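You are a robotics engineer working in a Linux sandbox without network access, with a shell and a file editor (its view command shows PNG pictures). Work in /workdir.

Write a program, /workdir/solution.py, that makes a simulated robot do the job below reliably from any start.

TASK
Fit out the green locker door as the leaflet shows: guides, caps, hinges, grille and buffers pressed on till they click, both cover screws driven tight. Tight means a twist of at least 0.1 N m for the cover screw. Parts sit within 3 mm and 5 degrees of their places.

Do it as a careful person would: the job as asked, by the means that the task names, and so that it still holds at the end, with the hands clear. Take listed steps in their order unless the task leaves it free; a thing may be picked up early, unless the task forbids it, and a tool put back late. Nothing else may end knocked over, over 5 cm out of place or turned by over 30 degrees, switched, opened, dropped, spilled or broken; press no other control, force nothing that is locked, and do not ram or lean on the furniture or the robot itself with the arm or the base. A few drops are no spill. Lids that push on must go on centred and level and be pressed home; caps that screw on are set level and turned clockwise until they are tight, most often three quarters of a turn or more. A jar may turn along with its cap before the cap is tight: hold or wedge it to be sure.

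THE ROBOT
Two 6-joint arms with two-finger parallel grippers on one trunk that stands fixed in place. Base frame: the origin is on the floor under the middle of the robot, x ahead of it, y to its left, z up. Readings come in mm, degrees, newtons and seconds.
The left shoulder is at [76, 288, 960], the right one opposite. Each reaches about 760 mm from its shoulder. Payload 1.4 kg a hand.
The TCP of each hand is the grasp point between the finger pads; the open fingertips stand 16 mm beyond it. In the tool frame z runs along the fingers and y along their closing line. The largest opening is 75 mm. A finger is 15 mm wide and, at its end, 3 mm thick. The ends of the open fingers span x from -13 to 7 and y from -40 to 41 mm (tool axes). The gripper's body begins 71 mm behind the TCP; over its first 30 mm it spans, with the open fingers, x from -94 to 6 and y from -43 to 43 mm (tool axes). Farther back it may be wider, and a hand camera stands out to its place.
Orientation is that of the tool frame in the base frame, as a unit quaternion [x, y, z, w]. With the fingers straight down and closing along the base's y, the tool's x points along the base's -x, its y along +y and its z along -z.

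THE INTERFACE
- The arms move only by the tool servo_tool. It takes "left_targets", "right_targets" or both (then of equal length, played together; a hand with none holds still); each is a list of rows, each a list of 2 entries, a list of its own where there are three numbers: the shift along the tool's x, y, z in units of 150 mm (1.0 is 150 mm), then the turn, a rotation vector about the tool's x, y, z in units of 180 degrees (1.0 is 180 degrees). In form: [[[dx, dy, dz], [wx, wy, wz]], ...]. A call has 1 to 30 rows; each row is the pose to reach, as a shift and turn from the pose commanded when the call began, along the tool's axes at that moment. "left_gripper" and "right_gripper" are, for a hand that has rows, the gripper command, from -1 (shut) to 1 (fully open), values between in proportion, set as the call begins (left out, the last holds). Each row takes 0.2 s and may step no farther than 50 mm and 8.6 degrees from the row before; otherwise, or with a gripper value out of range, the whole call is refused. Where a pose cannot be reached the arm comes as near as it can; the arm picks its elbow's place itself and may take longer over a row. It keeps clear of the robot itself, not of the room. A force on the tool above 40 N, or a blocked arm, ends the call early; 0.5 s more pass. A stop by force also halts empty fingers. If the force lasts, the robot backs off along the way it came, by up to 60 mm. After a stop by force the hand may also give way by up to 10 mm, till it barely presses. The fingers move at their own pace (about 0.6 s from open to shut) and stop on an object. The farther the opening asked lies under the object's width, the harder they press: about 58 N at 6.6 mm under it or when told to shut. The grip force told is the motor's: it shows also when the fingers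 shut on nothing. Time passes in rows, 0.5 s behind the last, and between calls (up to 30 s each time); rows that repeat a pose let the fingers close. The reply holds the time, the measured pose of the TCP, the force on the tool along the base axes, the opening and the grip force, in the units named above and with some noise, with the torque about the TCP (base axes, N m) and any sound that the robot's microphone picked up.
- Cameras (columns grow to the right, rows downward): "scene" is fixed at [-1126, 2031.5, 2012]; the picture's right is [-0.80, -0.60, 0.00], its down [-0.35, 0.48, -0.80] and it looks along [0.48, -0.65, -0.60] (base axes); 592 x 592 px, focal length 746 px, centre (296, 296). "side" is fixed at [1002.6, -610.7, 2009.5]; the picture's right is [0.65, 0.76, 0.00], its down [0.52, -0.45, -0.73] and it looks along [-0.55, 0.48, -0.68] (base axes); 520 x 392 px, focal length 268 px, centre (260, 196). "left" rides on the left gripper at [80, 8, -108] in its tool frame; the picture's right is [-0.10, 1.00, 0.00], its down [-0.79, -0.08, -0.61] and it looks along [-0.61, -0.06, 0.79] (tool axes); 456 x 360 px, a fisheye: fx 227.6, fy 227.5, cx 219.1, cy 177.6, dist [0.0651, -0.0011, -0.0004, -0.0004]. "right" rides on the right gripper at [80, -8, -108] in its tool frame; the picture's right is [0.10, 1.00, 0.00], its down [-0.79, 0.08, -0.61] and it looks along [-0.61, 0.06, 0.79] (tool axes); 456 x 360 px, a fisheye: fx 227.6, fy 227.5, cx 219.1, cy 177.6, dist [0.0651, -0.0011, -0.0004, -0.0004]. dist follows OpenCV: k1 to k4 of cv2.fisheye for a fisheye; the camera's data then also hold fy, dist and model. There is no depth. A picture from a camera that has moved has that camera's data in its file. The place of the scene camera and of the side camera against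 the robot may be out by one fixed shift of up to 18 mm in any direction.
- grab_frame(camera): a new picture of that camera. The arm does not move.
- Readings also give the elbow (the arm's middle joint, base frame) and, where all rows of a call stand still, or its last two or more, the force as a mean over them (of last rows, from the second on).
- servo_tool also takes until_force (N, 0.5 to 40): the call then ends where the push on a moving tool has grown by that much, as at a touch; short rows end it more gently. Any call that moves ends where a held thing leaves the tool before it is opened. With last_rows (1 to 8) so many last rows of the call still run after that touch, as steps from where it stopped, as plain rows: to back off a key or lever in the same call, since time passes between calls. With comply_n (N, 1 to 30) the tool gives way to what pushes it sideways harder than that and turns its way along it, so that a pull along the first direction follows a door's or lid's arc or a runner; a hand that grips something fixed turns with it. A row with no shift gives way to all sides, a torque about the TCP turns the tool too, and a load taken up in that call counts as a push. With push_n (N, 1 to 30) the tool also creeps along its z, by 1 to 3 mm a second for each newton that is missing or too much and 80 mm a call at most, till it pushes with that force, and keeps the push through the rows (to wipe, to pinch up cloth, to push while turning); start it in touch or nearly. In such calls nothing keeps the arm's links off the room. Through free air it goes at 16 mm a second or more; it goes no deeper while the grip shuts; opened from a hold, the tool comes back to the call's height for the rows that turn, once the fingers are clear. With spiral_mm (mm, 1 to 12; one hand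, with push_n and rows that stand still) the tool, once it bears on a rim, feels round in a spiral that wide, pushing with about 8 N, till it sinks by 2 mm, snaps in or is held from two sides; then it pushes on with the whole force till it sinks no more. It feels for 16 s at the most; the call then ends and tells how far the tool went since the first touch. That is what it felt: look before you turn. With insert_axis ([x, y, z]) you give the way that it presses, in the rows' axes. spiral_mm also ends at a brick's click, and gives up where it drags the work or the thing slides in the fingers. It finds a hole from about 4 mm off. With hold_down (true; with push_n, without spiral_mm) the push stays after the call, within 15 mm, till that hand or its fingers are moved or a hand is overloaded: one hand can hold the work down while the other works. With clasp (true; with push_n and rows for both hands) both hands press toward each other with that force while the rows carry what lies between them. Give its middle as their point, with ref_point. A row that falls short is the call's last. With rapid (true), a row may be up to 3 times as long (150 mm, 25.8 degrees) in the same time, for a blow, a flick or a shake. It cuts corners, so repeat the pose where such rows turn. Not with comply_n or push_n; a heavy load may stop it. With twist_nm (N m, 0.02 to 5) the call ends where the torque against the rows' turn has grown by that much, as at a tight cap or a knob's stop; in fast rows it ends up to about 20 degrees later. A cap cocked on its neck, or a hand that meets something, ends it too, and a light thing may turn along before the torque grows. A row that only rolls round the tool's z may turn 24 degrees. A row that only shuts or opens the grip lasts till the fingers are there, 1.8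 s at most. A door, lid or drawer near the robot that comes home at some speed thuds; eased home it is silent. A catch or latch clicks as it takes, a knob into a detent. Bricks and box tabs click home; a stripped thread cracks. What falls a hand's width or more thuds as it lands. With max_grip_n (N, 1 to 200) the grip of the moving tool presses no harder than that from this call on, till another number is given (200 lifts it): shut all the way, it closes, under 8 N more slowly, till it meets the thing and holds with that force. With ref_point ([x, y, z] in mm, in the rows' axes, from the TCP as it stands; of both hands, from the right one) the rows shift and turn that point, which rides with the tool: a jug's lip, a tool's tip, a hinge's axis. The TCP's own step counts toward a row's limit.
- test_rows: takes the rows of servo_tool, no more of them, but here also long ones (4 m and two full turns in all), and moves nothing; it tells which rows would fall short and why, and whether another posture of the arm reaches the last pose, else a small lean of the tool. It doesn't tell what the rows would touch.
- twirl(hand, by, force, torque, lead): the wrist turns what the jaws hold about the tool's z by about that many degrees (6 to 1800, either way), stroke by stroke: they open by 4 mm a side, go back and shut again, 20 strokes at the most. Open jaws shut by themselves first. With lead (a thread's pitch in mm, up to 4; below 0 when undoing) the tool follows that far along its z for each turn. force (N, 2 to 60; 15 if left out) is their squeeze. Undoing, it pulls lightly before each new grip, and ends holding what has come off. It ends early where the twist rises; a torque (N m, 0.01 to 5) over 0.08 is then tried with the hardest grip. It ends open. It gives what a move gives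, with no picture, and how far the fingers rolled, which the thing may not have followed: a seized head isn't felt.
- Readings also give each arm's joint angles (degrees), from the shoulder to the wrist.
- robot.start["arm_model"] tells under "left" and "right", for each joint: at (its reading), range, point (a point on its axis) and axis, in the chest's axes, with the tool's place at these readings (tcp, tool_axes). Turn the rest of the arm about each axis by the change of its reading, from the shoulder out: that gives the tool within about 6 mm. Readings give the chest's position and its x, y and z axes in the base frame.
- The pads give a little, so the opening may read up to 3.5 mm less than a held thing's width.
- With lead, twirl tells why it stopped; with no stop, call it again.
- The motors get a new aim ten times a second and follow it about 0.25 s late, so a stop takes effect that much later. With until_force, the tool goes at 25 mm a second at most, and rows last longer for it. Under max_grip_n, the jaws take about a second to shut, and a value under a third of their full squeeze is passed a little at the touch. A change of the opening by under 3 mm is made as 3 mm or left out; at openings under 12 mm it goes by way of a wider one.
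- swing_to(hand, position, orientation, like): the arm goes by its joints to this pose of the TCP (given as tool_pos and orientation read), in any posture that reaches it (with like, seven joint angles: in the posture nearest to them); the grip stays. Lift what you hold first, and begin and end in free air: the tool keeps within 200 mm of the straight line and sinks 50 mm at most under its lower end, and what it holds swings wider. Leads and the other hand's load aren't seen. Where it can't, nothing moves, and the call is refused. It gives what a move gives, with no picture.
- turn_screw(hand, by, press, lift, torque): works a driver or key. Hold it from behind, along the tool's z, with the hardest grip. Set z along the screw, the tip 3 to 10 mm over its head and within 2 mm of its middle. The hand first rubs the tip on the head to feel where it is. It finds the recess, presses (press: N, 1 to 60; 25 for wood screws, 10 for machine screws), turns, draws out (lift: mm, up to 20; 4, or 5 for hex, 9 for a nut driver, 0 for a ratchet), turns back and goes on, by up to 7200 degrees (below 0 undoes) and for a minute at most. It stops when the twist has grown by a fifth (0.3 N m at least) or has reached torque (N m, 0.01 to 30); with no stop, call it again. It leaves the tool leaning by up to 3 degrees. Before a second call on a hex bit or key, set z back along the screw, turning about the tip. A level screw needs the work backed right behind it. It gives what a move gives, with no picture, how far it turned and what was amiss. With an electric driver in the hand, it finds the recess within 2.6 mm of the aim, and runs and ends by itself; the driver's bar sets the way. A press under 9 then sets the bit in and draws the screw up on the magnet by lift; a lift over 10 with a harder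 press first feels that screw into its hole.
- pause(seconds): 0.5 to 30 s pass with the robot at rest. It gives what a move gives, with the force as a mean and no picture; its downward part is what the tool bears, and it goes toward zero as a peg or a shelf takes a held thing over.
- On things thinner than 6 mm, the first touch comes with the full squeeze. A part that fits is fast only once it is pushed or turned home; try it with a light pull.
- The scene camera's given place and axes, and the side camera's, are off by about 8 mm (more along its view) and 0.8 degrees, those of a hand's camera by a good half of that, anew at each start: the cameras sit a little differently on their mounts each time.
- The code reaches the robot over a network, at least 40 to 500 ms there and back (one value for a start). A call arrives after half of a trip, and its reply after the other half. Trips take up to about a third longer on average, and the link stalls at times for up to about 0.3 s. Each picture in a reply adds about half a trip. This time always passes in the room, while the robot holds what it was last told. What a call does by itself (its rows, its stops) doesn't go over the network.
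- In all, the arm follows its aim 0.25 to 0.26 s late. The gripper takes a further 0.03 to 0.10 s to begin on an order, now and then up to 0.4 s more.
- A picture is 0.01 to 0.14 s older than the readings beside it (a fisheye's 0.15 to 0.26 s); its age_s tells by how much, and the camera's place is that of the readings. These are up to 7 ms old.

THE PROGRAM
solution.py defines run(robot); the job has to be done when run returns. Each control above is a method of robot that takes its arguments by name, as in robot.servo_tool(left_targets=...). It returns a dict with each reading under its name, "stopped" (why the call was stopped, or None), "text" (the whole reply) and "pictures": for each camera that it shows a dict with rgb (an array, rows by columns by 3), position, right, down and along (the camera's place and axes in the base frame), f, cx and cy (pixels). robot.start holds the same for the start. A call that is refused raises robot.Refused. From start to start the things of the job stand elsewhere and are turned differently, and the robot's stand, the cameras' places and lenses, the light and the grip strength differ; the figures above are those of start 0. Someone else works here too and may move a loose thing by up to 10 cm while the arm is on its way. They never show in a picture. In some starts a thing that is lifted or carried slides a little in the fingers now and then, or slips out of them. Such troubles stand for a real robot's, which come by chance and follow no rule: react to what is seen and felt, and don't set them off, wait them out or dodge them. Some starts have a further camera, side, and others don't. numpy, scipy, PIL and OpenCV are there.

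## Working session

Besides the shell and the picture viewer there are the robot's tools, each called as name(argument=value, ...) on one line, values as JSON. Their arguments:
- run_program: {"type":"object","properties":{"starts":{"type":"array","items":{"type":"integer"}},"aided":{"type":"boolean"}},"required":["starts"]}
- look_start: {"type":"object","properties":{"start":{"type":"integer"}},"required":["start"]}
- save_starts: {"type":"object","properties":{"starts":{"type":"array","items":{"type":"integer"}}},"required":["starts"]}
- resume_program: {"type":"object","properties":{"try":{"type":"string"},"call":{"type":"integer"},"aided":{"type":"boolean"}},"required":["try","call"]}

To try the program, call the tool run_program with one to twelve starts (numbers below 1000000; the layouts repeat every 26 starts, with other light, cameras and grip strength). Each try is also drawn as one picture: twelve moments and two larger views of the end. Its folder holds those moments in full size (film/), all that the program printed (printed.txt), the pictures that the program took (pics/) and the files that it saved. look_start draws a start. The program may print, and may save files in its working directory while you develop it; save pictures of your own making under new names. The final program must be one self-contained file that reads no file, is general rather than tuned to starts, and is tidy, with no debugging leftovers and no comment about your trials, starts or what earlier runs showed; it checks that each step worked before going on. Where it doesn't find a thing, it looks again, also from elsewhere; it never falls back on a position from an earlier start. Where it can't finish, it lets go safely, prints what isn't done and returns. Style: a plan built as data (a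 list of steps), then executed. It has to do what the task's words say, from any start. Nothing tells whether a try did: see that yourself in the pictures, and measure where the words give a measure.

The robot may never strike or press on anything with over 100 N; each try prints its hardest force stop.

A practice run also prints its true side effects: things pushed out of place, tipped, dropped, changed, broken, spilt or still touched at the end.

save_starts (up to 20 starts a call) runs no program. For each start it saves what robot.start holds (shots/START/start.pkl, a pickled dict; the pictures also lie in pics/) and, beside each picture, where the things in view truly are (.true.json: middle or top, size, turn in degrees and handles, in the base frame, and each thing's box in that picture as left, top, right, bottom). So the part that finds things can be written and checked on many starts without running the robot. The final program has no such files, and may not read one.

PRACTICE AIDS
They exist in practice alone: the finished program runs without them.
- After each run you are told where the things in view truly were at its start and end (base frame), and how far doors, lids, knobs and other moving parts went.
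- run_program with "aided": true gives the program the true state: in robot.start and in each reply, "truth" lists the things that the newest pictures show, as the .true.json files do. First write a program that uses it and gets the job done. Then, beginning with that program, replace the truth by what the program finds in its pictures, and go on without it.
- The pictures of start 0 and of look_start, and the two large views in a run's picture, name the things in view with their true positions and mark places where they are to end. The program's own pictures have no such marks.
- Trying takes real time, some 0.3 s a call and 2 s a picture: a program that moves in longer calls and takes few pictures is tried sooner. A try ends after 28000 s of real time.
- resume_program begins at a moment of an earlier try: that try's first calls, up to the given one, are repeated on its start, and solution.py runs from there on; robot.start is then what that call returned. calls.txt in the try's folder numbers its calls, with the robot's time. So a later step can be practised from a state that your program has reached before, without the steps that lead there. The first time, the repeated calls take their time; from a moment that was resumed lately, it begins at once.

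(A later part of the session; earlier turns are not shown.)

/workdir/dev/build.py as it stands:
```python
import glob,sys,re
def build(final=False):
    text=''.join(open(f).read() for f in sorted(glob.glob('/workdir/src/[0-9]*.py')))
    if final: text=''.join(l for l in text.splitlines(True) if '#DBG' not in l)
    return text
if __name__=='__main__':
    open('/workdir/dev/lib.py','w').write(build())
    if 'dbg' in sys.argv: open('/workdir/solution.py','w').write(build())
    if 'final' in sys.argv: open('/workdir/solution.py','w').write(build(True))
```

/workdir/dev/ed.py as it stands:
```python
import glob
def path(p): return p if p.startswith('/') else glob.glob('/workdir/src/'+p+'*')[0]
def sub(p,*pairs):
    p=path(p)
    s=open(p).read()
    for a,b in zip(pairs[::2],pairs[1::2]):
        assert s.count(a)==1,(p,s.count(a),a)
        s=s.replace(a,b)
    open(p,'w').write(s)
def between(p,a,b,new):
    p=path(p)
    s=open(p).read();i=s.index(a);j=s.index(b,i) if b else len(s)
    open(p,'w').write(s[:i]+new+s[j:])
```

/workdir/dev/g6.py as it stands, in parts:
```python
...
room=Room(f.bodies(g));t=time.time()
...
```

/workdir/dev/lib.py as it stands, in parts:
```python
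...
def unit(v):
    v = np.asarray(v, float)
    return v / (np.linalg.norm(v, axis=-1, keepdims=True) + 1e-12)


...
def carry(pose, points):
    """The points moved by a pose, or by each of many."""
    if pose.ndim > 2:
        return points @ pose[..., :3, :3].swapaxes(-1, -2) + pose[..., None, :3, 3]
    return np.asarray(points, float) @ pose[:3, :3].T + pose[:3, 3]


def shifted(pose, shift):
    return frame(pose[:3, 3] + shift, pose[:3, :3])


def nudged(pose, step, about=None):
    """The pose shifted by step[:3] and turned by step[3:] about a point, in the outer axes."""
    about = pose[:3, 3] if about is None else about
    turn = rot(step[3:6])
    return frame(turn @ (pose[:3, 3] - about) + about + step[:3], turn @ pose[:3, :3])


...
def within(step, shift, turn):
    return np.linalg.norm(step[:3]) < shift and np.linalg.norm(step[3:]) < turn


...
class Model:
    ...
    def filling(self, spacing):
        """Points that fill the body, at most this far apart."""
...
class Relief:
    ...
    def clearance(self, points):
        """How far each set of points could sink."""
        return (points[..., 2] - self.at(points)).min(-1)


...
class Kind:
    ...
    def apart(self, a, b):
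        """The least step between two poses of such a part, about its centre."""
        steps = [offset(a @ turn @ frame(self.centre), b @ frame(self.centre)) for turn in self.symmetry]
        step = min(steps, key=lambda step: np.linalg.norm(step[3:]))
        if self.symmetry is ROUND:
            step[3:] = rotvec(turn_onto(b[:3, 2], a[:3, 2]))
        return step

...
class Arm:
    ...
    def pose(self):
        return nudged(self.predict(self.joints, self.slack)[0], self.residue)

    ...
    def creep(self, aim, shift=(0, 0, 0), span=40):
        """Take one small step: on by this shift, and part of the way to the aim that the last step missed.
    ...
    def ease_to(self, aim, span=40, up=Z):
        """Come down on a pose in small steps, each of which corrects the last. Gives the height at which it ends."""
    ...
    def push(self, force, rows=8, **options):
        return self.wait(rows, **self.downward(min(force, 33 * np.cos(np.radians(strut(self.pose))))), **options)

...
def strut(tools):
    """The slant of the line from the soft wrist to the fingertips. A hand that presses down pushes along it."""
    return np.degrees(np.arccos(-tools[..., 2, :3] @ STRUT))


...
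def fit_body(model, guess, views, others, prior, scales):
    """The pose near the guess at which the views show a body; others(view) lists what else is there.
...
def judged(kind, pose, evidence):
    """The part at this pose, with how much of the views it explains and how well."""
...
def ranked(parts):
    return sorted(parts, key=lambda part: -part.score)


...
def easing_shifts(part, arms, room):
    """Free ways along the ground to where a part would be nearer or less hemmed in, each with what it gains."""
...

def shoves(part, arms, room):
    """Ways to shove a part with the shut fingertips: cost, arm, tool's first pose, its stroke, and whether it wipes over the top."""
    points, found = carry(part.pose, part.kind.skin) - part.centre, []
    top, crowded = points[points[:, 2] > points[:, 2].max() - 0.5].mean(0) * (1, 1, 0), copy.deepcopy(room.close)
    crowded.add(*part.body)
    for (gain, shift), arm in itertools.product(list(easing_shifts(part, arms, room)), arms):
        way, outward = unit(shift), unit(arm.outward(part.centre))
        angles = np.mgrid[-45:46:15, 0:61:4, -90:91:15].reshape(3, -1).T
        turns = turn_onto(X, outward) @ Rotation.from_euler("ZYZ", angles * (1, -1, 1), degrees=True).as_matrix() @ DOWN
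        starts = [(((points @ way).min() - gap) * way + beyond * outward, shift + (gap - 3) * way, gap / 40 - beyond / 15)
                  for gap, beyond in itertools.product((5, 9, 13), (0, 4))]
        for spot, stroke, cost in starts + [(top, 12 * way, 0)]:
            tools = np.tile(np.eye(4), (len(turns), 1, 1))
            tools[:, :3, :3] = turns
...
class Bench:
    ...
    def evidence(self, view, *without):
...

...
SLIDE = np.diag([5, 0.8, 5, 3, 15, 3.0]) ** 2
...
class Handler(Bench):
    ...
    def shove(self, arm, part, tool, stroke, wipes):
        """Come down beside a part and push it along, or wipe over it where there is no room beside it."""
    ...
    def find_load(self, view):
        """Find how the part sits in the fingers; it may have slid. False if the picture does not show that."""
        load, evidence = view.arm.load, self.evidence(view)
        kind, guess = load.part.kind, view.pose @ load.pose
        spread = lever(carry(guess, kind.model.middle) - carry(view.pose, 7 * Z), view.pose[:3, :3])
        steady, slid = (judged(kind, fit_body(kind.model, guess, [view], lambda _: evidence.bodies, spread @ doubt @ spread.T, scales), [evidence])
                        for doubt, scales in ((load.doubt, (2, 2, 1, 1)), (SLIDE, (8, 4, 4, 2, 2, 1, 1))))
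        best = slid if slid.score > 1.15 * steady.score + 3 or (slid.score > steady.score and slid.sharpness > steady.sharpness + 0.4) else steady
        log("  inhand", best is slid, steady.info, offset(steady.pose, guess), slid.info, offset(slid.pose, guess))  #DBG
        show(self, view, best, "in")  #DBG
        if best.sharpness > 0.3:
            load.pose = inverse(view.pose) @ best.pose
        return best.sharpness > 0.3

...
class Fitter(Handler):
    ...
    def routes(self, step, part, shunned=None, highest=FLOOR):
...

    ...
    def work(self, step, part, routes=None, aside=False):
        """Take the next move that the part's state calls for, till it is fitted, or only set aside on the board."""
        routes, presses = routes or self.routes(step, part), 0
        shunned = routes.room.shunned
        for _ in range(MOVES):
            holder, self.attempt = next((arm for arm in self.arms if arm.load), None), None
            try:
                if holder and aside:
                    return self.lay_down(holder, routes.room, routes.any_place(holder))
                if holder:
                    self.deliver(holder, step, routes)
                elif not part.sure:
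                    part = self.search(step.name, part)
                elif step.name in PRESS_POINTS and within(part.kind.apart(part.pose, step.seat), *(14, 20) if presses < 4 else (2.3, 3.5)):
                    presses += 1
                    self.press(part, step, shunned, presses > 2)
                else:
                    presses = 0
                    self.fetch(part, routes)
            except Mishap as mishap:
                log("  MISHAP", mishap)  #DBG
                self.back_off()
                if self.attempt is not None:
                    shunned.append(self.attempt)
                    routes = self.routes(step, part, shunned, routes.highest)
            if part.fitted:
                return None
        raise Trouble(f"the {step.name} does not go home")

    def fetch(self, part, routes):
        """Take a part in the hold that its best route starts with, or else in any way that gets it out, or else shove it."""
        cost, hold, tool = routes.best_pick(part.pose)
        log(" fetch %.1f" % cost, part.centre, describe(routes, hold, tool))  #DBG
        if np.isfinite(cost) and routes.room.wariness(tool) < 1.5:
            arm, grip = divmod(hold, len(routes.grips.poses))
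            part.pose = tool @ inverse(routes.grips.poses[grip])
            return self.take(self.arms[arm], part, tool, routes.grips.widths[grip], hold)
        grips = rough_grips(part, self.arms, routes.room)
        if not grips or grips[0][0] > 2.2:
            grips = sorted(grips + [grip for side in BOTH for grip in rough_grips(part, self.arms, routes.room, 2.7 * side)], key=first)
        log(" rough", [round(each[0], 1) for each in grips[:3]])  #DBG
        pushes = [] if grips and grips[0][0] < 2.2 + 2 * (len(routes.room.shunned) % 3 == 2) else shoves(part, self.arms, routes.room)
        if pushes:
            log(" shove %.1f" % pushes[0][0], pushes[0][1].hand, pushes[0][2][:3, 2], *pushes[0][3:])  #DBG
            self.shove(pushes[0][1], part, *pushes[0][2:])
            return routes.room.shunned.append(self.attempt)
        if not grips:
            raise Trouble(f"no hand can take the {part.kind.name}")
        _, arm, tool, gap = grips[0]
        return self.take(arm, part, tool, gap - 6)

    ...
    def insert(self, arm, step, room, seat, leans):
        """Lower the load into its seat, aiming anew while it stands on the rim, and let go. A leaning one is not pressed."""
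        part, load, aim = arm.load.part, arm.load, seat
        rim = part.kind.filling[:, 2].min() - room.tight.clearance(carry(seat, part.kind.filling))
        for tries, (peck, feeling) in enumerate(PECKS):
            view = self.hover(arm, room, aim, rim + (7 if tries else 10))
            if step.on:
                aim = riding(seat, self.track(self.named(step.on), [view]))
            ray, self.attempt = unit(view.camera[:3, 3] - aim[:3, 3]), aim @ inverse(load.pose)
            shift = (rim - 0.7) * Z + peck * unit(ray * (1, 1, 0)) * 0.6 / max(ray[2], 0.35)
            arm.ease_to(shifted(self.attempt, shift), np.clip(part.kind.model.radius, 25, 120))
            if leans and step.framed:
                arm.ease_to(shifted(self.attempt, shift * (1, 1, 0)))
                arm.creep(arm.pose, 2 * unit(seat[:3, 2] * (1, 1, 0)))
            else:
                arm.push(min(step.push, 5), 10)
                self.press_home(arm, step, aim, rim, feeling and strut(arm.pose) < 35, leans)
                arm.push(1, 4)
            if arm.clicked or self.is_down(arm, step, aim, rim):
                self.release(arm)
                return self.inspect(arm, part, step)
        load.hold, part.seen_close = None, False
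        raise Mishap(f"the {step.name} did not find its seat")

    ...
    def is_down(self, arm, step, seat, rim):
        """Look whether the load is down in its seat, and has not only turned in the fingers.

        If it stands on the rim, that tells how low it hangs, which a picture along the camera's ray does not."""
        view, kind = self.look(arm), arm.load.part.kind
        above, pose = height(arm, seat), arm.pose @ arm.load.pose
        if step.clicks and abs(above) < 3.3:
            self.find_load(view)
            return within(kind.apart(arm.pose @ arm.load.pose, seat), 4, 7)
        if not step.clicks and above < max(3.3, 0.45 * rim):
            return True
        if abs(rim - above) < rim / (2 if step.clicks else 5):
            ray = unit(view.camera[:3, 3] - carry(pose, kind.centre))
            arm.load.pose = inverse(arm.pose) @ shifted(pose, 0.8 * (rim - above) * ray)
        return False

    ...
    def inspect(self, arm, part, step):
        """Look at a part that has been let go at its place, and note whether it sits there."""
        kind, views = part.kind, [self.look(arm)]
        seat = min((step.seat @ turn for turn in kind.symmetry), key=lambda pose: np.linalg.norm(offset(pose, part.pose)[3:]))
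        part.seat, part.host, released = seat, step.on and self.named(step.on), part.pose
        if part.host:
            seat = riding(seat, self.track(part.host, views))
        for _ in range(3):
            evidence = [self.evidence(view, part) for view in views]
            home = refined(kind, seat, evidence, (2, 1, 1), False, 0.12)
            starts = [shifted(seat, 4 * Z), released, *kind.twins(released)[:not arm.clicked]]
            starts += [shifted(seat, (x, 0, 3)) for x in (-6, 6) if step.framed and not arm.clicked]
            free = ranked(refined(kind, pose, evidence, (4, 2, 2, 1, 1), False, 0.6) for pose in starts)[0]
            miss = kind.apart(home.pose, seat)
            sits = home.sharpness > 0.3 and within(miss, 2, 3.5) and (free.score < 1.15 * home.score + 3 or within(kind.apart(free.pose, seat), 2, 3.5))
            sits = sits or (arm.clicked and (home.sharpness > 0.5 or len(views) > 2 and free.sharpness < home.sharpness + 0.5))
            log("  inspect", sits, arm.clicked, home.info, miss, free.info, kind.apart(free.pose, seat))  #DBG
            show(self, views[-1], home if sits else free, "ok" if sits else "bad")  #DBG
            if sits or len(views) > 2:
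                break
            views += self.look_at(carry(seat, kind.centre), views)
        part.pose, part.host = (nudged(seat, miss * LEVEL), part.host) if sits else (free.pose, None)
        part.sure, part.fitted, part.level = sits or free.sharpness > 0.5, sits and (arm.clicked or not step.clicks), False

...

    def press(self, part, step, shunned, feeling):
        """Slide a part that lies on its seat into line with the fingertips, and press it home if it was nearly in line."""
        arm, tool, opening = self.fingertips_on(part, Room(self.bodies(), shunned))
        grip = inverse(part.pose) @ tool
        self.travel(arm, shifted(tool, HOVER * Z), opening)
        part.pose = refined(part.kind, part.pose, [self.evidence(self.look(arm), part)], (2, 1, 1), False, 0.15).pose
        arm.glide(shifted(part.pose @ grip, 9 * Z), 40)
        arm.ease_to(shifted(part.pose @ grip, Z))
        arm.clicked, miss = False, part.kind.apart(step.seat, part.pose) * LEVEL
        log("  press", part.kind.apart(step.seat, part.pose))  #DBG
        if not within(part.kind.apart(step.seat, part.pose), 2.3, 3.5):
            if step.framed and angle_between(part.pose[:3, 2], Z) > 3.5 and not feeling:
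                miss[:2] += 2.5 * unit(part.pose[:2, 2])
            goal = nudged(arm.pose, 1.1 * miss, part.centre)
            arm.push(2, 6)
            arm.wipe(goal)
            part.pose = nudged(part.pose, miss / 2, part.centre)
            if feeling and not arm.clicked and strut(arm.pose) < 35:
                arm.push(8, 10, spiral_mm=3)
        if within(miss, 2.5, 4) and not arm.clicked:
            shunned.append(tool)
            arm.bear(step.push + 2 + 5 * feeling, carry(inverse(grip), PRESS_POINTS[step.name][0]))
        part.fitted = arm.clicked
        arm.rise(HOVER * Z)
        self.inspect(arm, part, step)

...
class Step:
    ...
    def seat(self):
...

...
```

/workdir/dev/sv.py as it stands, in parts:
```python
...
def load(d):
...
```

```bash
cd /workdir; cat src/70_survey.py; cat dev/dbg.py
```

```text
# ---------------------------------------------------------------- the bench

# Poses of the left hand, mirrored for the right: place, heading, lean, opening.
# The first views are given in the robot's frame, the others in the kit's.
FIRST_VIEWS = [((440, 130, 970), -20, 30, 75), ((430, -20, 950), -60, 28, 45), ((500, 30, 940), -30, 38, 75),
               ((520, 250, 980), -10, 35, 75), ((350, -100, 990), -55, 25, 75)]
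DOOR_VIEWS = [((-130, 0, 110), -85, 15, 30), ((-70, 120, 100), 25, 20, 50),
              ((-120, 130, 90), -40, -10, 10), ((-10, 90, 80), -80, 35, 75), ((60, 70, 90), -15, 35, 75)]
BOARD_VIEWS = [((60, 250, 110), 0, 30, 75), ((50, 420, 110), 5, 30, 75), ((-30, 400, 130), 0, 8, 75),
               ((-30, 250, 130), -5, 8, 75), ((-170, 90, 130), -15, 0, 75), ((-175, 250, 130), -5, 0, 75),
               ((-175, 400, 130), 0, 0, 75)]
IN_SIGHT = np.array([(5, 0, 45), (45, 0, 40), (5, 0, 90), (60, 0, 80), (10, 0, 150), (90, 0, 130), (10, 0, 230)])
DETOURS = [np.array([0, -lift, lift * tuck, 0, 0, 0]) for lift in range(0, 44, 4) for tuck in (0, 0.5)]


@dataclass
class Load:
    """A part in a hand: its pose in the tool's frame, the doubt about that, and the width between the pads."""
    part: Part
    pose: np.ndarray
    doubt: np.ndarray
    width: float
    hold: int | None = None


class Bench:
    """Both arms, what they have seen of the kit, and how they get about over it."""

    def __init__(self, robot):
        self.robot = robot
        self.arms = [Arm(robot, hand) for hand in HANDS]
        self.parts, self.ground = [], GROUND

    def bodies(self, *without):
        """The parts that lie or sit somewhere."""
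        without += tuple(arm.load.part for arm in self.arms if arm.load)
        return [part.body for part in self.parts if part not in without]

    def headroom(self, arm, room, tools, *gaps):
        """How far a hand and its load could sink from these poses."""
        points = [finger_points(np.r_[TIP_POINTS, SHANK_POINTS], *gaps), BODY_POINTS]
        if arm.load:
            points.append(carry(arm.load.pose, arm.load.part.kind.skin))
        return room.loose.clearance(carry(tools, np.concatenate(points)))

    def overhead(self, arm, room, pose, *gaps):
        """The pose raised till the hand is well clear, as far as the arm reaches."""
        poses = np.array([shifted(pose, rise * Z) for rise in range(0, 84, 4)])
        wanted = np.ceil((14 - self.headroom(arm, room, pose, *gaps)) / 4)
        return poses[int(np.clip(wanted, 0, max(0, np.cumprod(arm.reach(poses)[1] > 0.3).sum() - 1)))]

    def cross(self, arm, room, joints, opening=None, **options):
        """Rise, and swing to these joint readings on a way that clears the room."""
        gaps = arm.gap, arm.gap if opening is None else opening
        above = self.overhead(arm, room, arm.pose, *gaps)
        if above[2, 3] > arm.pose[2, 3] + 1:
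            arm.glide(above, 70, still=0)
        best = []
        for detour in DETOURS:
            stops = np.clip([arm.joints + detour, joints + detour], JOINT_LOW, JOINT_HIGH)
            way = np.concatenate([np.linspace(arm.joints, stops[0], 4), np.linspace(*stops, 24), np.linspace(stops[1], joints, 4)])
            tools = np.array([arm.predict(each, 0)[0] for each in way])
            spare = self.headroom(arm, room, tools, *gaps)
            needed = np.min([spare[k] - 4 + 0.2 * np.linalg.norm(tools[:, :3, 3] - tools[k, :3, 3], axis=1) for k in (0, -1)], 0)
            best.append((min(0, (spare - np.minimum(needed, 30)).min()), stops if detour.any() else []))
            if best[-1][0] == 0:
                break
        log("   way", len(best), "%.0f" % max(best, key=first)[0])  #DBG
        arm.swing(*max(best, key=first)[1], joints, opening=opening, **options)

    def park(self, arm):
        if not arm.parked:
            self.cross(arm, Room(self.bodies()), solve(arm.hand, frame((200, SIDE[arm.hand] * 450, 980), leaning(0, -5)))[0])
            arm.parked = True

    def travel(self, arm, pose, opening=None):
        """Bring a hand down to a pose and to rest there, with the other one out of its way."""
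        self.park(self.arms[arm is self.arms[0]])
        room, step = Room(self.bodies()), offset(pose, arm.pose)
        if np.linalg.norm(step[:2]) > 8 or np.linalg.norm(step[3:]) > 5:
            above = self.overhead(arm, room, pose, arm.gap, arm.gap if opening is None else opening)
            if above[2, 3] < pose[2, 3] + 1:
                return self.cross(arm, room, arm.joints_for(pose), opening, still=3)
            self.cross(arm, room, arm.joints_for(above), opening)
        arm.glide(pose, opening=opening, still=3)

    def snap(self, arm):
        reply = self.robot.grab_frame(camera=arm.hand)
        return View(arm, reply["pictures"][arm.hand])

    def locate(self, view, scales=(4, 4, 2, 2, 1, 1)):
        """Find where the hand truly is from its newest view, and let the arm learn from it."""
        arm, guess = view.arm, view.pose
        held = [(arm.load.part.kind.model, guess @ arm.load.pose)] if arm.load else []
        information, agreement = fit_view(view, LANDMARKS, self.bodies() + held, arm.uncertainty() * 1.5, scales)
        arm.learn(view.pose, information)
        log("   look", offset(view.pose, guess), "ok %.2f" % agreement)  #DBG
        return view

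    def look(self, arm):
        return self.locate(self.snap(arm))

    def evidence(self, view, *without):
        return Evidence(view, FURNITURE + self.bodies(*without), self.ground)

    def viewpoint(self, arm, place, heading, lean):
        """The nearest pose to this one, mirrored for a right hand, that the arm reaches with ease."""
        pose = frame(np.multiply(place, (1, SIDE[arm.hand], 1)), leaning(SIDE[arm.hand] * heading, lean))
        outward = unit(arm.outward(pose[:3, 3]))
        poses = [nudged(pose, np.r_[-outward * 3 * k, np.cross(outward, Z) * k]) for k in range(-6, 50)]
        margins = arm.reach(np.array(poses))[1]
        return poses[np.argmin(np.abs(np.arange(-6, 50)) + 100 * np.maximum(5 - margins, 0))]

    def find_door(self, arm):
        """Find the kit from above, and from there a first guess at the arm's errors."""
        side, views, kit = SIDE[arm.hand], [], None
        for place, heading, lean, opening in FIRST_VIEWS:
            if kit is None:
                arm.swing(solve(arm.hand, frame(np.multiply(place, (1, side, 1)), leaning(side * heading, lean)))[0],
                          opening=opening, still=3)
                views.append(self.snap(arm))
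                if len(views) >= 3:
                    fit_mount(arm, views)
                    kit = find_kit(views)
        if kit is None:
            raise Trouble("the door is not in sight")
        arm.base = inverse(kit)
        for view in views * 2:
            arm.forget(view.joints)
            arm.joints, arm.slack, arm.residue = view.joints, view.slack, np.zeros(6)
            view.pose = arm.pose
            self.locate(view, (8, 8, 8, 8, 4, 4, 4, 2, 2, 1, 1))
        return views

    def survey(self):
        """Let each arm learn its errors over the door and look over its side of the board, then find the parts."""
        self.parts, views = [], []
        for arm, other in (self.arms, self.arms[::-1]):
            self.park(other)
            mine = self.find_door(arm)
            for *pose, opening in DOOR_VIEWS + BOARD_VIEWS:
                arm.swing(arm.joints_for(self.viewpoint(arm, *pose)), opening=opening, still=3)
                mine.append(self.snap(arm))
                if len(mine) == 6:
                    fit_mount(arm, mine)
                self.locate(mine[-1], (8, 8, 4, 4, 4, 2, 2, 1, 1))
            views += mine
        evidence = [self.evidence(view) for view in views]
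        self.parts.append(find_leaflet(evidence))
        for each in evidence:
            each.add(self.parts[0].body)
        self.find(evidence, ["screwdriver"] + [step.name for step in PLAN if step.action == "fit"])

    def find(self, evidence, names, *area, **options):
        """Add the named parts that the evidence shows to the known ones, with a close look at the doubtful ones."""
        looked, found = [], []

        def closer(spot):
            views = [each.view for each in evidence
                     if np.linalg.norm(each.view.camera[:3, 3] - spot) < 190 and each.view.sees(spot[None])[0]]
            known = len(views)
            if all(np.linalg.norm(spot - other) > 25 for other in looked):
                looked.append(spot)
                for _ in range(max(1, 2 - known)):
                    views += self.look_at(spot, views)
            return [self.evidence(view) for view in views[known:]]

        for part in find_parts(evidence, names, closer, *area, **options):
            self.parts.append(part)
            found.append(part)
        return found

    def look_at(self, spot, earlier, nearest=0):
        """A view of a spot, as close and steep as can be, and from another side than the earlier views."""
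        room, offers = Room(self.bodies()), []
        turns = np.array([frame(turn=leaning(heading, lean)) for heading in range(-150, 151, 15) for lean in range(-24, 50, 8)])
        tools = np.concatenate([frame(spot) @ turns @ frame(-point) for point in IN_SIGHT if point[2] >= nearest])
        for arm in self.arms:
            eyes = (tools @ arm.mount)[:, :3, 3] - spot
            worth = np.sqrt(np.maximum(unit(eyes)[:, 2], 0)) / np.linalg.norm(eyes, axis=1) * (1.0 if arm.parked else 1.2)
            for view in earlier:
                worth *= np.minimum(1, 0.3 + np.linalg.norm(eyes + spot - view.camera[:3, 3], axis=1) / 160)
            worth *= (reach_cost(arm, tools) < 0.5) & (self.headroom(arm, room, tools, WIDEST) > 20)
            offers.append((worth.max(), arm, tools[worth.argmax()]))
        worth, arm, tool = max(offers, key=first)
        if worth <= 0:
            return []
        self.travel(arm, tool, WIDEST)
        return [self.look(arm)]

    def sweeps(self, spot):
        """Ever wider looks for a thing that was last at this spot, if anywhere: new views, the area that they cover,
        and how plainly the thing has to show."""
        if spot is not None:
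            spot, views = np.r_[np.clip(spot[:2], *WORKTOP), FLOOR], []
            for _ in range(3):
                views += self.look_at(spot, views)
            yield views, spot[:2] - 130, spot[:2] + 130, 0.9
            yield [view for side in (X, Y, -X, -Y) for view in self.look_at(spot + 85 * side, [], 80)], spot[:2] - 190, spot[:2] + 190, 0.85
        for shift, turn, plain in (((20, -60, -15), 25, 0.8), ((-10, 50, -15), -25, 0.6)):
            views = []
            for arm in self.arms:
                for place, heading, lean, _ in DOOR_VIEWS[-2:] + BOARD_VIEWS:
                    self.travel(arm, self.viewpoint(arm, np.add(place, shift), heading + turn, lean), WIDEST)
                    views.append(self.look(arm))
            yield views, *WORKTOP, plain

    def search(self, name, lost=None):
        """Find a loose part anew, first around the place where it was lost."""
        self.parts, evidence = [part for part in self.parts if part is not lost], []
        self.ground = Ground(part.body for part in self.parts if part.fitted)
        for views, low, high, plain in self.sweeps(lost and lost.centre):
            evidence = evidence[-12:] + [self.evidence(view) for view in views]
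            found = evidence and self.find(evidence, [name], low, high, plain=plain)
            if lost and evidence and not found:
                stayed = refined(lost.kind, lost.pose, best_views(evidence, lost.centre[None], 4), (4, 2, 2, 1, 1))
                found = [stayed] if stayed.plainness > plain - 0.15 else []
                self.parts += found
            if found:
                found[0].seen_close = True
                return found[0]
        raise Trouble(f"a {name} is nowhere to be seen")
import numpy as np,time
np.set_printoptions(precision=1,suppress=True,linewidth=200)
LOG=None;T0=time.time()
SKIP=('left_','right_','chest','head','time_s','left joints','right joints')
def log(*a,**k):
    global LOG
    if LOG is None: LOG=open('trace.txt','w')
    print(*a,file=LOG,flush=True,**k)
def extra(r): return ' | '.join(l for l in r['text'].split('\n') if l and not l.startswith(SKIP+('stop',)))
def trace(arm,rows,options):
    r=arm.reply;h=arm.hand
    log('%6.1f'%r['time_s'],h[0],len(rows),{k.split('_',1)[1] if k.startswith(h) else k:np.round(v,2).tolist() for k,v in options.items() if k!='insert_axis'},arm.pose[:3,3],'F',arm.force,'Mz',r[h+'_ft_torque'][2],'gap',arm.gap,r[h+'_grip_force'],(r['stopped'] or '')[:110],extra(r))
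N=[0]
def show(bench,view,part,tag):
    import cv2,lib,os
    from shape import overlay
    os.makedirs('o',exist_ok=True);N[0]+=1
    eye=lib.inverse(view.camera);c=view.project(part.centre);h=max(28,min(150,part.kind.model.radius*1.3*228/np.linalg.norm(view.camera[:3,3]-part.centre)))
    B=[part.body]+lib.FURNITURE+lib.gripper_bodies(view.arm.hand,view.pose,view.gap)+[p.body for p in bench.parts if p.fitted and p.kind is not part.kind]
    im=overlay(view.lens,view.image(1),[(m,eye@T) for m,T in B],(c-h,c+h),max(1,int(round(130/h))),[0,1],gamma=.9)
    cv2.putText(im,'%d %s'%(N[0],tag),(2,12),0,.45,(0,255,255),1)
    cv2.imwrite('o/%03d%s.png'%(N[0],tag),im);log('   pic',N[0],'call',getattr(bench.robot,'n',0))
def describe(R,hold,tool):
    if hold is None: return ''
    G=len(R.grips.poses);g=hold%G;W=R.grips.ways[g//72]
    return '%s p%d pad%d pitch%d sl%d'%('lr'[hold//G],[p is W[0] for p in R.kind.pinches].index(True),list(W[0].pads).index(W[2]),np.degrees(np.arctan2(-tool[2,0],-tool[2,2])),np.degrees(np.arcsin(tool[2,1])))
CAP=[3900]
class Overtime(Exception): pass
class Counted:
    def __init__(s,robot,n=0): s.r=robot;s.n=n;s.start=robot.start;s.Refused=robot.Refused;s.truth={}
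    def __getattr__(s,k):
        f=getattr(s.r,k)
        def g(**kw):
            r=f(**kw);s.n+=1
            if r.get('time_s',0)>CAP[0]: CAP[0]+=200;raise Overtime()
            return r
        return g
def kind_named(n):
    import lib;return lib.KINDS[n]
def save(f,name,k):
    import pickle,copyreg,lib
    copyreg.pickle(lib.Kind,lambda k:(kind_named,(k.name,)))
    R=f.robot;T=[a.lens.tables for a in f.arms];f.robot=None
    for a in f.arms: a.robot=None;a.lens.tables={}
    pickle.dump((f,k,R.n),open(name,'wb'));f.robot=R
    for a,t in zip(f.arms,T): a.robot=R;a.lens.tables=t
def dev_run(robot,steps=None,resume=None,goon=True,patch=None):
    import lib,pickle,traceback
    if resume:
        f,k0,n=pickle.load(open(resume,'rb'));f.robot=R=Counted(robot,n)
        for a in f.arms: a.robot=R;a.read(robot.start)
        if patch: k0=patch(f) or k0
    else:
        R=Counted(robot);f=lib.Fitter(R);k0=0;f.survey()
        log('# surveyed',len(f.parts),'real %.0f cpu %.0f'%(time.time()-T0,time.process_time()))
    bad=[]
    for k,st in enumerate(lib.PLAN):
        if k<k0 or (steps is not None and k not in steps): continue
        save(f,'state%02d.pkl'%k,k);log('# %d %s %s call %d real %.0f cpu %.0f'%(k,st.action,st.name,R.n,time.time()-T0,time.process_time()))
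        try: f.persist(getattr(f,st.action),st)
        except Exception as e:
            log('# FAILED',traceback.format_exc() if not isinstance(e,lib.Trouble) else e);bad.append('%d %s'%(k,e))
            try: f.finish()
            except Exception: log(traceback.format_exc())
            if not goon or len(bad)>3 or isinstance(e,Overtime): break
    f.finish();save(f,'state99.pkl',99);log('# end real %.0f cpu %.0f'%(time.time()-T0,time.process_time()));print('failed:',bad)
```

```bash
cd /workdir; for r in runs/042_start* runs/04[01]_start*; do echo == $r; awk '/^# 11 /{p=1} /^# 13 /{p=0} p' $r/trace.txt | grep -E 'inhand|inspect|MISHAP|^# ' | cut -c1-170; done 2>/dev/null | head -120
```

```text
== runs/042_start127
# 11 fit cover screw call 708 real 863 cpu 219
  inhand False 13/0.83/0.94 [ 0.1 -0.3  0.1 -0.2 -0.1  0.3] 11/0.54/0.85 [ 2.6  4.2  7.8  6.9 -5.5  1. ]
  inhand False 9/0.81/1.53 [ 1.  -0.6  0.2 -0.  -0.1  0. ] 9/0.79/1.57 [ 1.7 -0.9  0.9 -0.9 -1.6 -0.2]
  inhand False 12/1.24/1.90 [ 0.2 -0.   0.1 -0.  -0.1 -0. ] 12/1.24/1.95 [ 0.6 -0.2  1.2 -0.4 -0.5 -0.7]
  MISHAP the cover screw sits badly in the fingers
  inhand False 13/1.42/2.00 [ 0.1  0.1  0.   0.  -0.  -0.1] 13/1.40/1.99 [ 0.2  0.2 -0.4  0.4 -0.4 -0.1]
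  inhand False 0/-0.51/0.28 [ 0.4  0.2  0.1  0.6 -0.7 -0.1] 1/-0.38/0.29 [ 2.8  1.7 -0.8  4.1 -6.  -0.9]
  inhand False 0/-0.22/0.03 [ 0.3  0.3  0.1  1.  -0.7 -0.2] 1/-0.15/0.18 [ 2.9  1.9 -0.   5.9 -8.9 -0.9]
  inhand False 0/-0.54/0.24 [ 0.2 -0.   0.1  0.2 -0.5 -0.3] 0/-0.51/0.24 [ 0.8  0.5  0.2  2.4 -3.4 -0.6]
  inspect True False 1/-1.27/0.50 [ 0.2  0.   0.  -0.3  0.1  0. ] 3/-0.49/0.60 [ -3.5   0.3  -2.7 175.   34.9   0. ]
# 12 fit cover screw call 831 real 986 cpu 239
  inhand False 18/0.96/1.73 [ 0.4  0.1  0.1 -0.1 -0.1 -0.2] 17/0.81/1.35 [ 2.   3.7  6.   2.4 -0.9  0.3]
  inhand False 9/1.16/1.37 [ 0.1 -0.1  0.2  0.3  0.1  0.1] 9/1.16/1.42 [-0.1 -0.1  1.  -0.   0.4  0.9]
  MISHAP the cover screw sits badly in the fingers
  inhand False 11/1.47/1.63 [-0.1  0.1 -0.2 -0.2  0.3  0.1] 11/1.49/1.63 [-0.2 -0.1 -1.5 -0.4  0.7  0.2]
  MISHAP the cover screw does not lie as it did
  inhand False 5/0.27/0.81 [-0.4  1.   0.2  1.6  0.4  0.3] 5/0.29/0.80 [-0.6  1.4  0.   2.5  0.8  1.2]
  inhand False 5/0.42/0.72 [-0.3  0.5  0.   1.7  0.8  0.4] 5/0.39/0.71 [-0.5 -0.4  1.2  0.8  1.8  0.8]
  inhand False 4/0.05/0.74 [-0.4  0.5 -0.   1.   0.6  0.1] 5/0.07/0.82 [-1.1  1.9 -1.7  2.7  1.7  0. ]
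  inspect True False 8/0.67/0.77 [ 0.3 -0.1 -0.1 -0.   0.1  0. ] 9/0.55/0.74 [ 0.8 -1.2  2.3 -3.9 -1.8  0. ]
== runs/042_start149
# 11 fit cover screw call 681 real 1007 cpu 231
  MISHAP the cover screw does not lie as it did
  inhand False 4/0.85/0.81 [-0.5  0.3 -0.3 -0.7 -1.2  0.2] 5/0.85/0.89 [-0.2  0.3  1.6 -1.4 -2.2  0.5]
  MISHAP the cover screw sits badly in the fingers
  inhand False 8/1.46/1.19 [ 0.  -0.1 -0.1 -0.1  0.1  0.2] 8/1.46/1.21 [-0.  -0.  -0.4  0.2  0.3  1.5]
  inhand False 0/-0.50/0.25 [ 0.4  0.3 -0.3  1.3 -2.2  0. ] 0/-0.49/0.25 [ 0.5  0.2  0.2  2.  -5.5  0.1]
  inspect True False 2/0.01/0.35 [-0.1  0.1 -0.  -0.1 -0.1  0. ] 4/0.68/0.30 [-2.2 -1.4 -2.6  0.9  4.7  0. ]
# 12 fit cover screw call 758 real 1103 cpu 249
  MISHAP the hand touched something above the cover screw
  inhand False 7/-0.56/1.28 [-0.1 -0.2 -0.9  5.7 -2.7  1.2] 7/-0.53/1.25 [ 0.6  1.1 -1.4  6.4 -2.5  1.1]
  inhand False 2/0.18/0.46 [-0.1  0.2 -0.3 -0.4  0.9  0.4] 2/0.13/0.50 [-0.5 -0.2 -1.2 -3.1  5.2  1. ]
  inhand False 4/1.22/0.28 [ 0.3  0.  -0.6  0.8  0.5  0.1] 3/1.24/0.26 [ 0.3  0.1 -3.5  0.1 -0.2  0.8]
  MISHAP the cover screw sits badly in the fingers
  inhand False 4/1.27/0.30 [-0.   0.4 -0.3 -0.7  0.5  0.4] 4/1.19/0.28 [ 1.   1.3 -1.   2.3 -2.7  0.4]
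  MISHAP the cover screw does not lie as it did
  inhand False 5/0.85/0.61 [-0.1 -0.1  0.   0.   0.4  0.1] 5/0.84/0.61 [-0.2  0.2  0.4  0.1  0.7  0.3]
  inspect True False 5/0.37/0.52 [-0.2 -0.  -0.1  0.2 -0.   0. ] 4/0.14/0.51 [-0.5  1.7  2.6  1.7 -0.1  0. ]
== runs/042_start151
# 11 fit cover screw call 576 real 768 cpu 221
  inhand False 12/1.26/1.40 [ 0.7 -0.2  1.  -0.1 -0.5  0.2] 12/1.26/1.44 [ 1.7 -0.5  1.5 -1.1 -4.  -0.7]
  inhand False 4/0.77/0.33 [-0.1 -0.1 -0.1  0.3  3.  -0.2] 3/0.50/0.28 [ 2.   0.7 -0.9  1.1  3.6 -0.4]
  inhand False 4/0.78/0.24 [ 0.1 -0.1 -0.2  0.2  2.2 -0.3] 4/0.80/0.28 [ 0.2  0.6 -2.1  1.3  8.5 -0.6]
  inhand False 4/0.71/0.27 [-0.2 -0.  -0.1  0.3  3.7 -0.3] 4/0.61/0.39 [ 3.7  1.1 -1.7  1.9 -2.5  0.7]
  inhand False 8/1.05/0.73 [-1.9 -0.3 -0.   0.1  3.1 -0.3] 10/1.00/0.96 [-4.3 -0.2 -0.   0.1 16.7 -0.6]
  inhand False 5/0.91/0.40 [-0.3 -0.2 -0.   0.3  2.5 -0.1] 7/0.83/0.71 [-4.  -0.1  1.8 -0.6 14.4 -0.1]
  inspect False False 6/0.37/0.52 [ 0.5  0.2  0.2 -0.1  0.1  0. ] 11/0.52/0.95 [ 0.4 -0.1  3.5  0.1  0.5  0. ]
  inspect False False 9/0.17/0.42 [ 1.3  0.1  0.2 -0.1  0.5  0. ] 26/0.75/1.04 [ 3.7  0.3 -1.4  3.3  7.8  0. ]
  inspect False False 12/0.03/0.41 [0.8 0.2 0.  0.  0.1 0. ] 38/0.71/1.04 [ 4.  -0.3 -1.3 -2.5 -1.3  0. ]
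  inhand False 4/-0.08/0.79 [ 0.4 -0.7  0.2  0.1  0.2  0.1] 2/-0.29/0.49 [-0.8  4.5  3.7 10.5  2.4  0.1]
  inhand False 3/0.17/0.49 [ 0.2 -1.   0.1 -1.   0.7  0.2] 3/0.15/0.50 [ 0.  -1.8 -1.6  0.5  2.4  0.6]
  inhand False 4/-0.02/0.75 [ 0.1  0.1 -0.1 -1.6 -0.3  0. ] 2/-0.04/0.44 [-0.2  0.4 -1.2  3.   1.4  0.5]
  inhand False 3/-0.33/0.77 [-0.5 -0.2 -0.   0.4  0.8 -0.1] 2/-0.44/0.69 [-0.6  1.6 -1.  10.   3.   0.2]
  inhand False 3/-0.09/0.62 [ 0.1  0.4 -0.   1.1  0.3 -0.2] 2/-0.12/0.43 [-1.   4.3  1.1 13.9  3.8 -0.3]
  inspect False False 1/-0.06/0.18 [-0.7 -0.1 -0.1  0.2 -0.3  0. ] 14/0.62/1.20 [-4.3  0.6  0.4  4.2 -1.1  0. ]
  inspect False False 9/0.43/0.34 [-1.4 -0.5 -0.2  0.4 -0.7  0. ] 27/0.81/1.03 [-4.   0.2 -0.8  7.8  0.4  0. ]
  inspect False False 18/0.50/0.49 [-1.6 -0.2 -0.3  0.2 -0.8  0. ] 39/0.84/0.95 [-4.   0.  -0.7  4.1 -0.6  0. ]
  inhand True 4/0.21/0.52 [ 0.8 -0.5  0.1 -0.8 -1.1  0.1] 9/0.24/1.02 [ 0.7 -1.2 -1.6 -2.9  9.3  0.3]
  inhand False 7/0.30/0.80 [-0.3  0.4 -0.  -0.2 -0.1  0.4] 7/0.10/0.83 [-2.9  0.9  1.3  1.3  5.   1.3]
  inspect True False 11/0.83/0.84 [-0.2  0.  -0.1  0.1  0.1  0. ] 12/0.70/0.96 [-1.7  0.1  2.1  2.6  0.7  0. ]
# 12 fit cover screw call 800 real 1061 cpu 251
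  inhand False 8/0.15/0.76 [-0.7 -0.4  0.4 -2.  -0.  -0.5] 6/-0.08/0.91 [-0.7 -0.4  0.3 -1.4  4.7 -1.6]
  inhand False 5/0.51/0.61 [ 0.2 -0.9  0.3 -0.3 -0.9 -1.3] 7/0.64/0.85 [ 1.2 -1.3 -1.5 -2.7  5.3 -2.8]
  MISHAP the cover screw does not lie as it did
  inhand False 7/0.43/0.76 [ 0.4  0.2 -0.2  0.5 -1.2  0. ] 7/0.46/0.75 [ 1.5  0.3 -0.5  0.5 -1.7  0.2]
  inhand False 8/0.90/0.63 [ 0.8 -0.1  0.1  0.  -2.3 -0.3] 8/0.89/0.61 [-0.5 -0.   0.6  0.7  2.8 -0.9]
  inspect True False 11/0.65/0.85 [-0.3 -0.1 -0.2  0.3 -0.4  0. ] 9/0.52/0.65 [-0.3 -0.6  0.4  1.5 -6.8  0. ]
== runs/042_start88
# 11 fit cover screw call 546 real 758 cpu 209
  inhand False 5/0.28/0.72 [ 0.5 -0.6 -0.3  0.7  1.4 -1.4] 5/0.30/0.68 [ 0.8 -1.1 -1.   1.   1.6 -2.8]
  inhand False 5/0.99/0.63 [-0.2  0.1  0.1  0.  -0.  -0.1] 5/0.99/0.65 [-0.2  0.2  0.4  0.5 -0.1  0.4]
  inhand False 8/1.05/1.11 [ 0.   0.  -0.1  0.  -0.1 -0. ] 8/1.05/1.11 [-0.1  0.3 -0.5  0.7  0.   0.4]
  inhand False 9/1.04/1.20 [ 0.   0.1 -0.1 -0.  -0.1 -0.1] 9/1.06/1.22 [ 0.1  0.  -0.9 -0.6 -0.6 -1. ]
  inspect True False 11/0.86/1.06 [-0.  -0.1  0.   0.1  0.   0. ] 12/0.81/1.14 [ 0.2 -0.1  4.1  1.2  0.6  0. ]
# 12 fit cover screw call 618 real 861 cpu 224
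  inhand False 16/0.67/1.35 [ 0.3 -0.  -0.2  0.3  0.2  0.3] 14/0.46/1.21 [ 1.6 -0.3 -0.3  1.8  1.9  1.4]
  inhand False 7/0.93/0.95 [-0.3 -0.6  0.1 -0.2  0.  -0.2] 7/0.93/0.95 [-0.2 -0.4  0.7  0.9 -0.3 -0.5]
  inhand False 8/0.95/1.06 [-0.   0.1 -0.1 -0.  -0.1 -0.3] 8/0.96/1.05 [ 0.1  0.5 -0.9  0.8 -0.6 -0.5]
  inhand False 10/1.16/1.40 [-0.   0.  -0.2 -0.  -0.1 -0.2] 10/1.16/1.41 [-0.  -0.1 -1.  -0.9 -0.2 -0.4]
  inhand False 7/1.09/0.84 [ 0.1 -0.  -0.1 -0.2 -0.1 -0.1] 7/1.09/0.90 [-0.4 -1.3 -0.5 -5.1  0.8 -0.1]
  inhand False 8/1.00/1.11 [ 0.  -0.   0.  -0.1 -0.1  0.2] 8/0.98/1.11 [-0.  -0.8  0.4 -2.4  0.1  0.8]
  inspect True False 8/0.73/0.76 [0.1 0.  0.  0.  0.  0. ] 8/0.66/0.82 [ 0.4 -0.5  4.4  1.  -0.2  0. ]
== runs/040_start97
== runs/041_start101
# 11 fit cover screw call 874 real 1403 cpu 293
  inhand False 12/0.99/1.06 [ 0.9  0.4  0.3  1.7 -1.4 -0.5] 13/0.77/1.13 [ 1.3  2.8  1.7  0.7 -0.1  0.7]
  inhand False 7/0.74/1.10 [ 1.1 -0.5 -0.1 -0.  -0.2 -0.1] 7/0.80/1.10 [ 0.1 -0.1 -0.6  1.7  2.6 -0.3]
  inspect True False 11/0.94/0.92 [ 0.  -0.1  0.   0.1  0.1  0. ] 12/0.90/0.96 [ 0.6 -0.3  4.7  0.4  1.4  0. ]
# 12 fit cover screw call 931 real 1482 cpu 302
  inhand False 12/0.58/1.19 [-0.8  0.2  0.   0.5  0.3  1.1] 11/0.37/1.15 [ 0.9  2.7  2.9 -6.   3.5  0.9]
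  inhand False 6/0.98/1.12 [ 0.2  0.   0.1  0.   0.1 -0.1] 6/0.98/1.15 [ 0.3 -0.3  0.7 -0.8 -0.2 -0.1]
  inspect True False 11/0.89/0.93 [-0.1  0.1  0.  -0.1 -0.1  0. ] 12/0.86/1.01 [ 0.5 -0.3  4.3 -0.3 -0.9  0. ]
== runs/041_start123
# 11 fit cover screw call 522 real 858 cpu 160
  inhand False 7/1.25/0.88 [-0.5  0.3 -0.6  0.2  0.2  0.1] 6/1.23/0.86 [-1.7  0.9 -1.4  2.5  4.1  0.8]
  MISHAP the cover screw sits badly in the fingers
  inhand False 10/1.51/1.37 [-0.1  0.   0.1 -0.1  0.   0. ] 10/1.51/1.36 [-0.   0.1  0.6  0.2 -0.3  0.2]
  inhand False 0/-0.66/0.36 [-0.1 -0.4 -0.2  0.1 -0.4 -0.1] 1/-0.67/0.50 [-2.5 -2.4  3.1  2.  -6.  -0. ]
  inhand False 0/-0.63/0.34 [ 0.5  0.1  0.1  0.6 -0.9 -0. ] 0/-0.73/0.28 [-3.9 -2.9  2.3 -1.4  0.2 -0.6]
  inhand False 0/-0.61/0.27 [ 0.2  0.   0.   0.1 -0.2 -0.1] 0/-0.62/0.30 [ 0.8  0.8 -0.8  1.   0.7 -0.5]
  MISHAP the cover screw sits badly in the fingers
  inhand False 1/-0.60/0.58 [ 0.6  0.4  0.1  0.2 -1.8  0.2] 2/-0.67/0.65 [-3.5  0.2  3.4  0.3 -2.7 -0.1]
  inhand False -1/-1.53/0.23 [ 0.3  1.6  0.8  4.7  1.7 -0.2] -1/-1.52/0.28 [ 0.2  1.5  0.9  3.4  2.3 -0.5]
  MISHAP the cover screw does not lie as it did
  inhand False 5/0.38/0.62 [-0.  -0.4 -0.  -1.1 -0.  -0. ] 6/0.50/0.68 [-0.8 -0.4 -0.2 -1.6  1.4  0.3]
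  inhand False 0/0.61/-0.26 [ 0.1  0.1  0.  -0.2 -0.1  0. ] -1/-0.22/-0.17 [  4.   -2.1   4.5  -8.4 -12.5   0.4]
  MISHAP the cover screw sits badly in the fingers
  inhand False 7/0.52/0.77 [ 0.1  0.2  0.2  0.5 -0.3  0.1] 5/0.38/0.57 [0.8 0.9 1.3 0.  1.8 0.1]
  inhand False 5/0.64/0.72 [-0.1  0.3 -0.1  1.5 -0.  -0.2] 7/0.92/0.88 [-0.4  3.1  0.1  4.9  1.  -0.1]
  inspect False False -1/-1.54/0.21 [-0.4  0.2 -0.1 -0.1 -0.3  0. ] 1/-1.09/0.50 [ 0.1  4.   1.5  1.9 -0.4  0. ]
  inspect False False -1/-1.04/0.22 [-0.5  0.5 -0.  -0.3 -0.2  0. ] 1/-0.73/0.30 [ 0.9  3.5  0.7  3.  -1.2  0. ]
  inspect False False 0/-0.87/0.27 [-0.3  0.7  0.2 -1.   0.3  0. ] 11/-0.29/0.53 [ 2.7 -1.9  3.3 -0.2  2.9  0. ]
  inhand False -1/-1.54/0.08 [-0.4  0.7 -0.3 -0.2  1.7 -0. ] -2/-1.55/0.08 [-0.7 -0.4 -1.1 -0.8  1.8 -0. ]
  MISHAP the cover screw does not lie as it did
  inhand False 4/1.08/0.42 [-0.2 -0.2 -0.3  0.2 -0.1 -0.1] 4/1.09/0.43 [-0.1 -1.4 -1.  -3.6  0.   0.1]
  MISHAP the cover screw sits badly in the fingers
  inhand False 10/1.49/1.70 [ 0.  -0.1 -0.1 -0.1  0.1 -0.2] 10/1.51/1.41 [-0.5 -0.8 -0.4 -2.5  1.8 -0.4]
  MISHAP the cover screw does not lie as it did
  inhand False 8/1.15/1.09 [-0.2  0.4 -0.2 -1.9  0.2 -0.1] 8/0.92/1.12 [-0.3  1.   0.3 10.4 -0.3  0.7]
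```

```bash
cd /workdir/dev; cp -r ../src ../src_042; cat > /tmp/e1.py <<'EOF'
from ed import sub, between
between('74', '''        steady, slid = (judged(kind''', '''        log("  inhand"''', '''
        def fitted(pose, doubt, scales):
            return judged(kind, fit_body(kind.model, pose, [view], lambda _: evidence.bodies, spread @ doubt @ spread.T, scales), [evidence])

        steady, slid = fitted(guess, load.doubt, (2, 2, 1, 1)), fitted(guess, SLIDE, (8, 4, 4, 2, 2, 1, 1))
        if kind.faint:
            swung = [nudged(guess, np.r_[0, 0, 0, swing * view.pose[:3, 1]], carry(guess, kind.pinches[0].centre)) for swing in (-36, -18, 18, 36)]
            slid = ranked([slid] + [fitted(pose, SLIDE / 4, (2, 2, 1, 1)) for pose in swung])[0]
        plainer = slid.score > steady.score and slid.sharpness > steady.sharpness + 0.4
        best = slid if plainer or slid.score > 1.15 * steady.score + (1 if kind.faint else 3) else steady
''')
sub('76', '''            shift = (rim - 0.7) * Z + peck * unit(ray * (1, 1, 0)) * 0.6 / max(ray[2], 0.35)
''', '''            shift = (rim - 0.7) * Z + peck * unit(ray * (1, 1, 0)) * 0.6 / max(ray[2], 0.35) - 1.5 * back
''',
'''        rim = part.kind.filling[:, 2].min() - room.tight.clearance(carry(seat, part.kind.filling))
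''', '''        rim = part.kind.filling[:, 2].min() - room.tight.clearance(carry(seat, part.kind.filling))
        back = unit(seat[:3, 2] * (1, 1, 0)) if leans and step.framed else 0 * Z
''',
'''            if leans and step.framed:
                arm.ease_to(shifted(self.attempt, shift * (1, 1, 0)))
                arm.creep(arm.pose, 2 * unit(seat[:3, 2] * (1, 1, 0)))
''', '''            if back.any():
                arm.ease_to(shifted(self.attempt, shift * (1, 1, 0)))
                arm.creep(arm.pose, 3.5 * back)
''',
'''            return within(kind.apart(arm.pose @ arm.load.pose, seat), 4, 7)
''', '''            miss = kind.apart(arm.pose @ arm.load.pose, seat)
            return within(miss, 4, 7) and not (step.framed and miss[0] < -2.5)
''',
'''            sits = home.sharpness > 0.3 and within(miss, 2, 3.5) and (free.score < 1.15 * home.score + 3 or within(kind.apart(free.pose, seat), 2, 3.5))
''', '''            unrivalled = free.score < 1.15 * home.score + 3 or within(kind.apart(free.pose, seat), 2, 3.5)
            sits = home.sharpness > 0.3 and home.score > 2.5 and within(miss, 2, 3.5) and unrivalled
''',
'''            if feeling and not arm.clicked and strut(arm.pose) < 35:
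''', '''            if feeling and not (arm.clicked or step.framed) and strut(arm.pose) < 35:
''',
'''                    presses += 1
                    self.press(part, step, shunned, presses > 2)
''', '''                    presses += 1
                    if not (step.framed and presses == 2 and self.edge_in(part, step, routes.room)):
                        self.press(part, step, shunned, presses > 2)
''',
'''    def press(self, part, step, shunned, feeling):
''', '''    def edge_in(self, part, step, room):
        """Shove a part that rests on the wall of its frame in by its edge. False if that is not called for or cannot be done."""
        miss = part.kind.apart(step.seat, part.pose)[:3] * (1, 1, 0)
        pushes = shoves(part, self.arms, room, [(1, miss + 2 * unit(miss))]) if np.linalg.norm(miss) > 3 else []
        pushes = [push for push in pushes if not push[-1]]
        if pushes:
            log(" edge in %.1f" % pushes[0][0], pushes[0][1].hand, pushes[0][2][:3, 2], *pushes[0][3:])  #DBG
            self.shove(pushes[0][1], part, *pushes[0][2:])
            self.inspect(pushes[0][1], part, step)
        return bool(pushes)

    def press(self, part, step, shunned, feeling):
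''',
'''        pushes = [] if grips and grips[0][0] < 2.2 + 2 * (len(routes.room.shunned) % 3 == 2) else shoves(part, self.arms, routes.room)
''', '''        handy = grips and grips[0][0] < 2.2 + 2 * (len(routes.room.shunned) % 3 == 2)
        pushes = [] if handy else shoves(part, self.arms, routes.room, easing_shifts(part, self.arms, routes.room))
''')
sub('66', '''def shoves(part, arms, room):
    """Ways to shove a part with the shut fingertips: cost, arm, tool's first pose, its stroke, and whether it wipes over the top."""
''', '''def shoves(part, arms, room, shifts):
    """Ways to make one of these shifts with the shut fingertips: cost, arm, tool's first pose, its stroke, and whether it wipes over the top."""
''', 'itertools.product(list(easing_shifts(part, arms, room)), arms)', 'itertools.product(shifts, arms)')
EOF
python /tmp/e1.py; python build.py; cat g6.py | head -40; ls ../runs/042_start149/*.pkl; grep -n 'GRILLE\|frame\b.*box\|grille' ../src/20_models.py
```

```text
import pickle,numpy as np,lib,dbg,time,sys,cv2
from lib import *
f,k,n=pickle.load(open('/workdir/runs/041_start123/state12.pkl','rb'))
f.ground=GROUND
g=[p for p in f.parts if p.kind.name==PLAN[k].name and not p.fitted][0]
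room=Room(f.bodies(g));t=time.time()
print(list(easing_shifts(g,f.arms,room)))
S=shoves(g,f.arms,room);print(time.time()-t)
for c,a,T,st,w in S[:12]: print('   %.1f'%c,a.hand,carry(T,15.5*Z),'x',T[:3,0].round(2),'z',T[:3,2].round(2),st,w,'rest %.1f'%room.for_rest(T,0))
../runs/042_start149/state00.pkl
../runs/042_start149/state01.pkl
../runs/042_start149/state02.pkl
../runs/042_start149/state03.pkl
../runs/042_start149/state04.pkl
../runs/042_start149/state05.pkl
../runs/042_start149/state06.pkl
../runs/042_start149/state07.pkl
../runs/042_start149/state08.pkl
../runs/042_start149/state09.pkl
../runs/042_start149/state10.pkl
../runs/042_start149/state11.pkl
../runs/042_start149/state12.pkl
../runs/042_start149/state13.pkl
../runs/042_start149/state14.pkl
../runs/042_start149/state15.pkl
../runs/042_start149/state99.pkl
73:    "grille": Model(box(span(17.8), span(39.8), (0, 16.2), "cream", bevel=1.5, holes=[Traceback (most recent call last):
  File "/tmp/e1.py", line 1, in <module>
    from ed import sub, between
ModuleNotFoundError: No module named 'ed'
```

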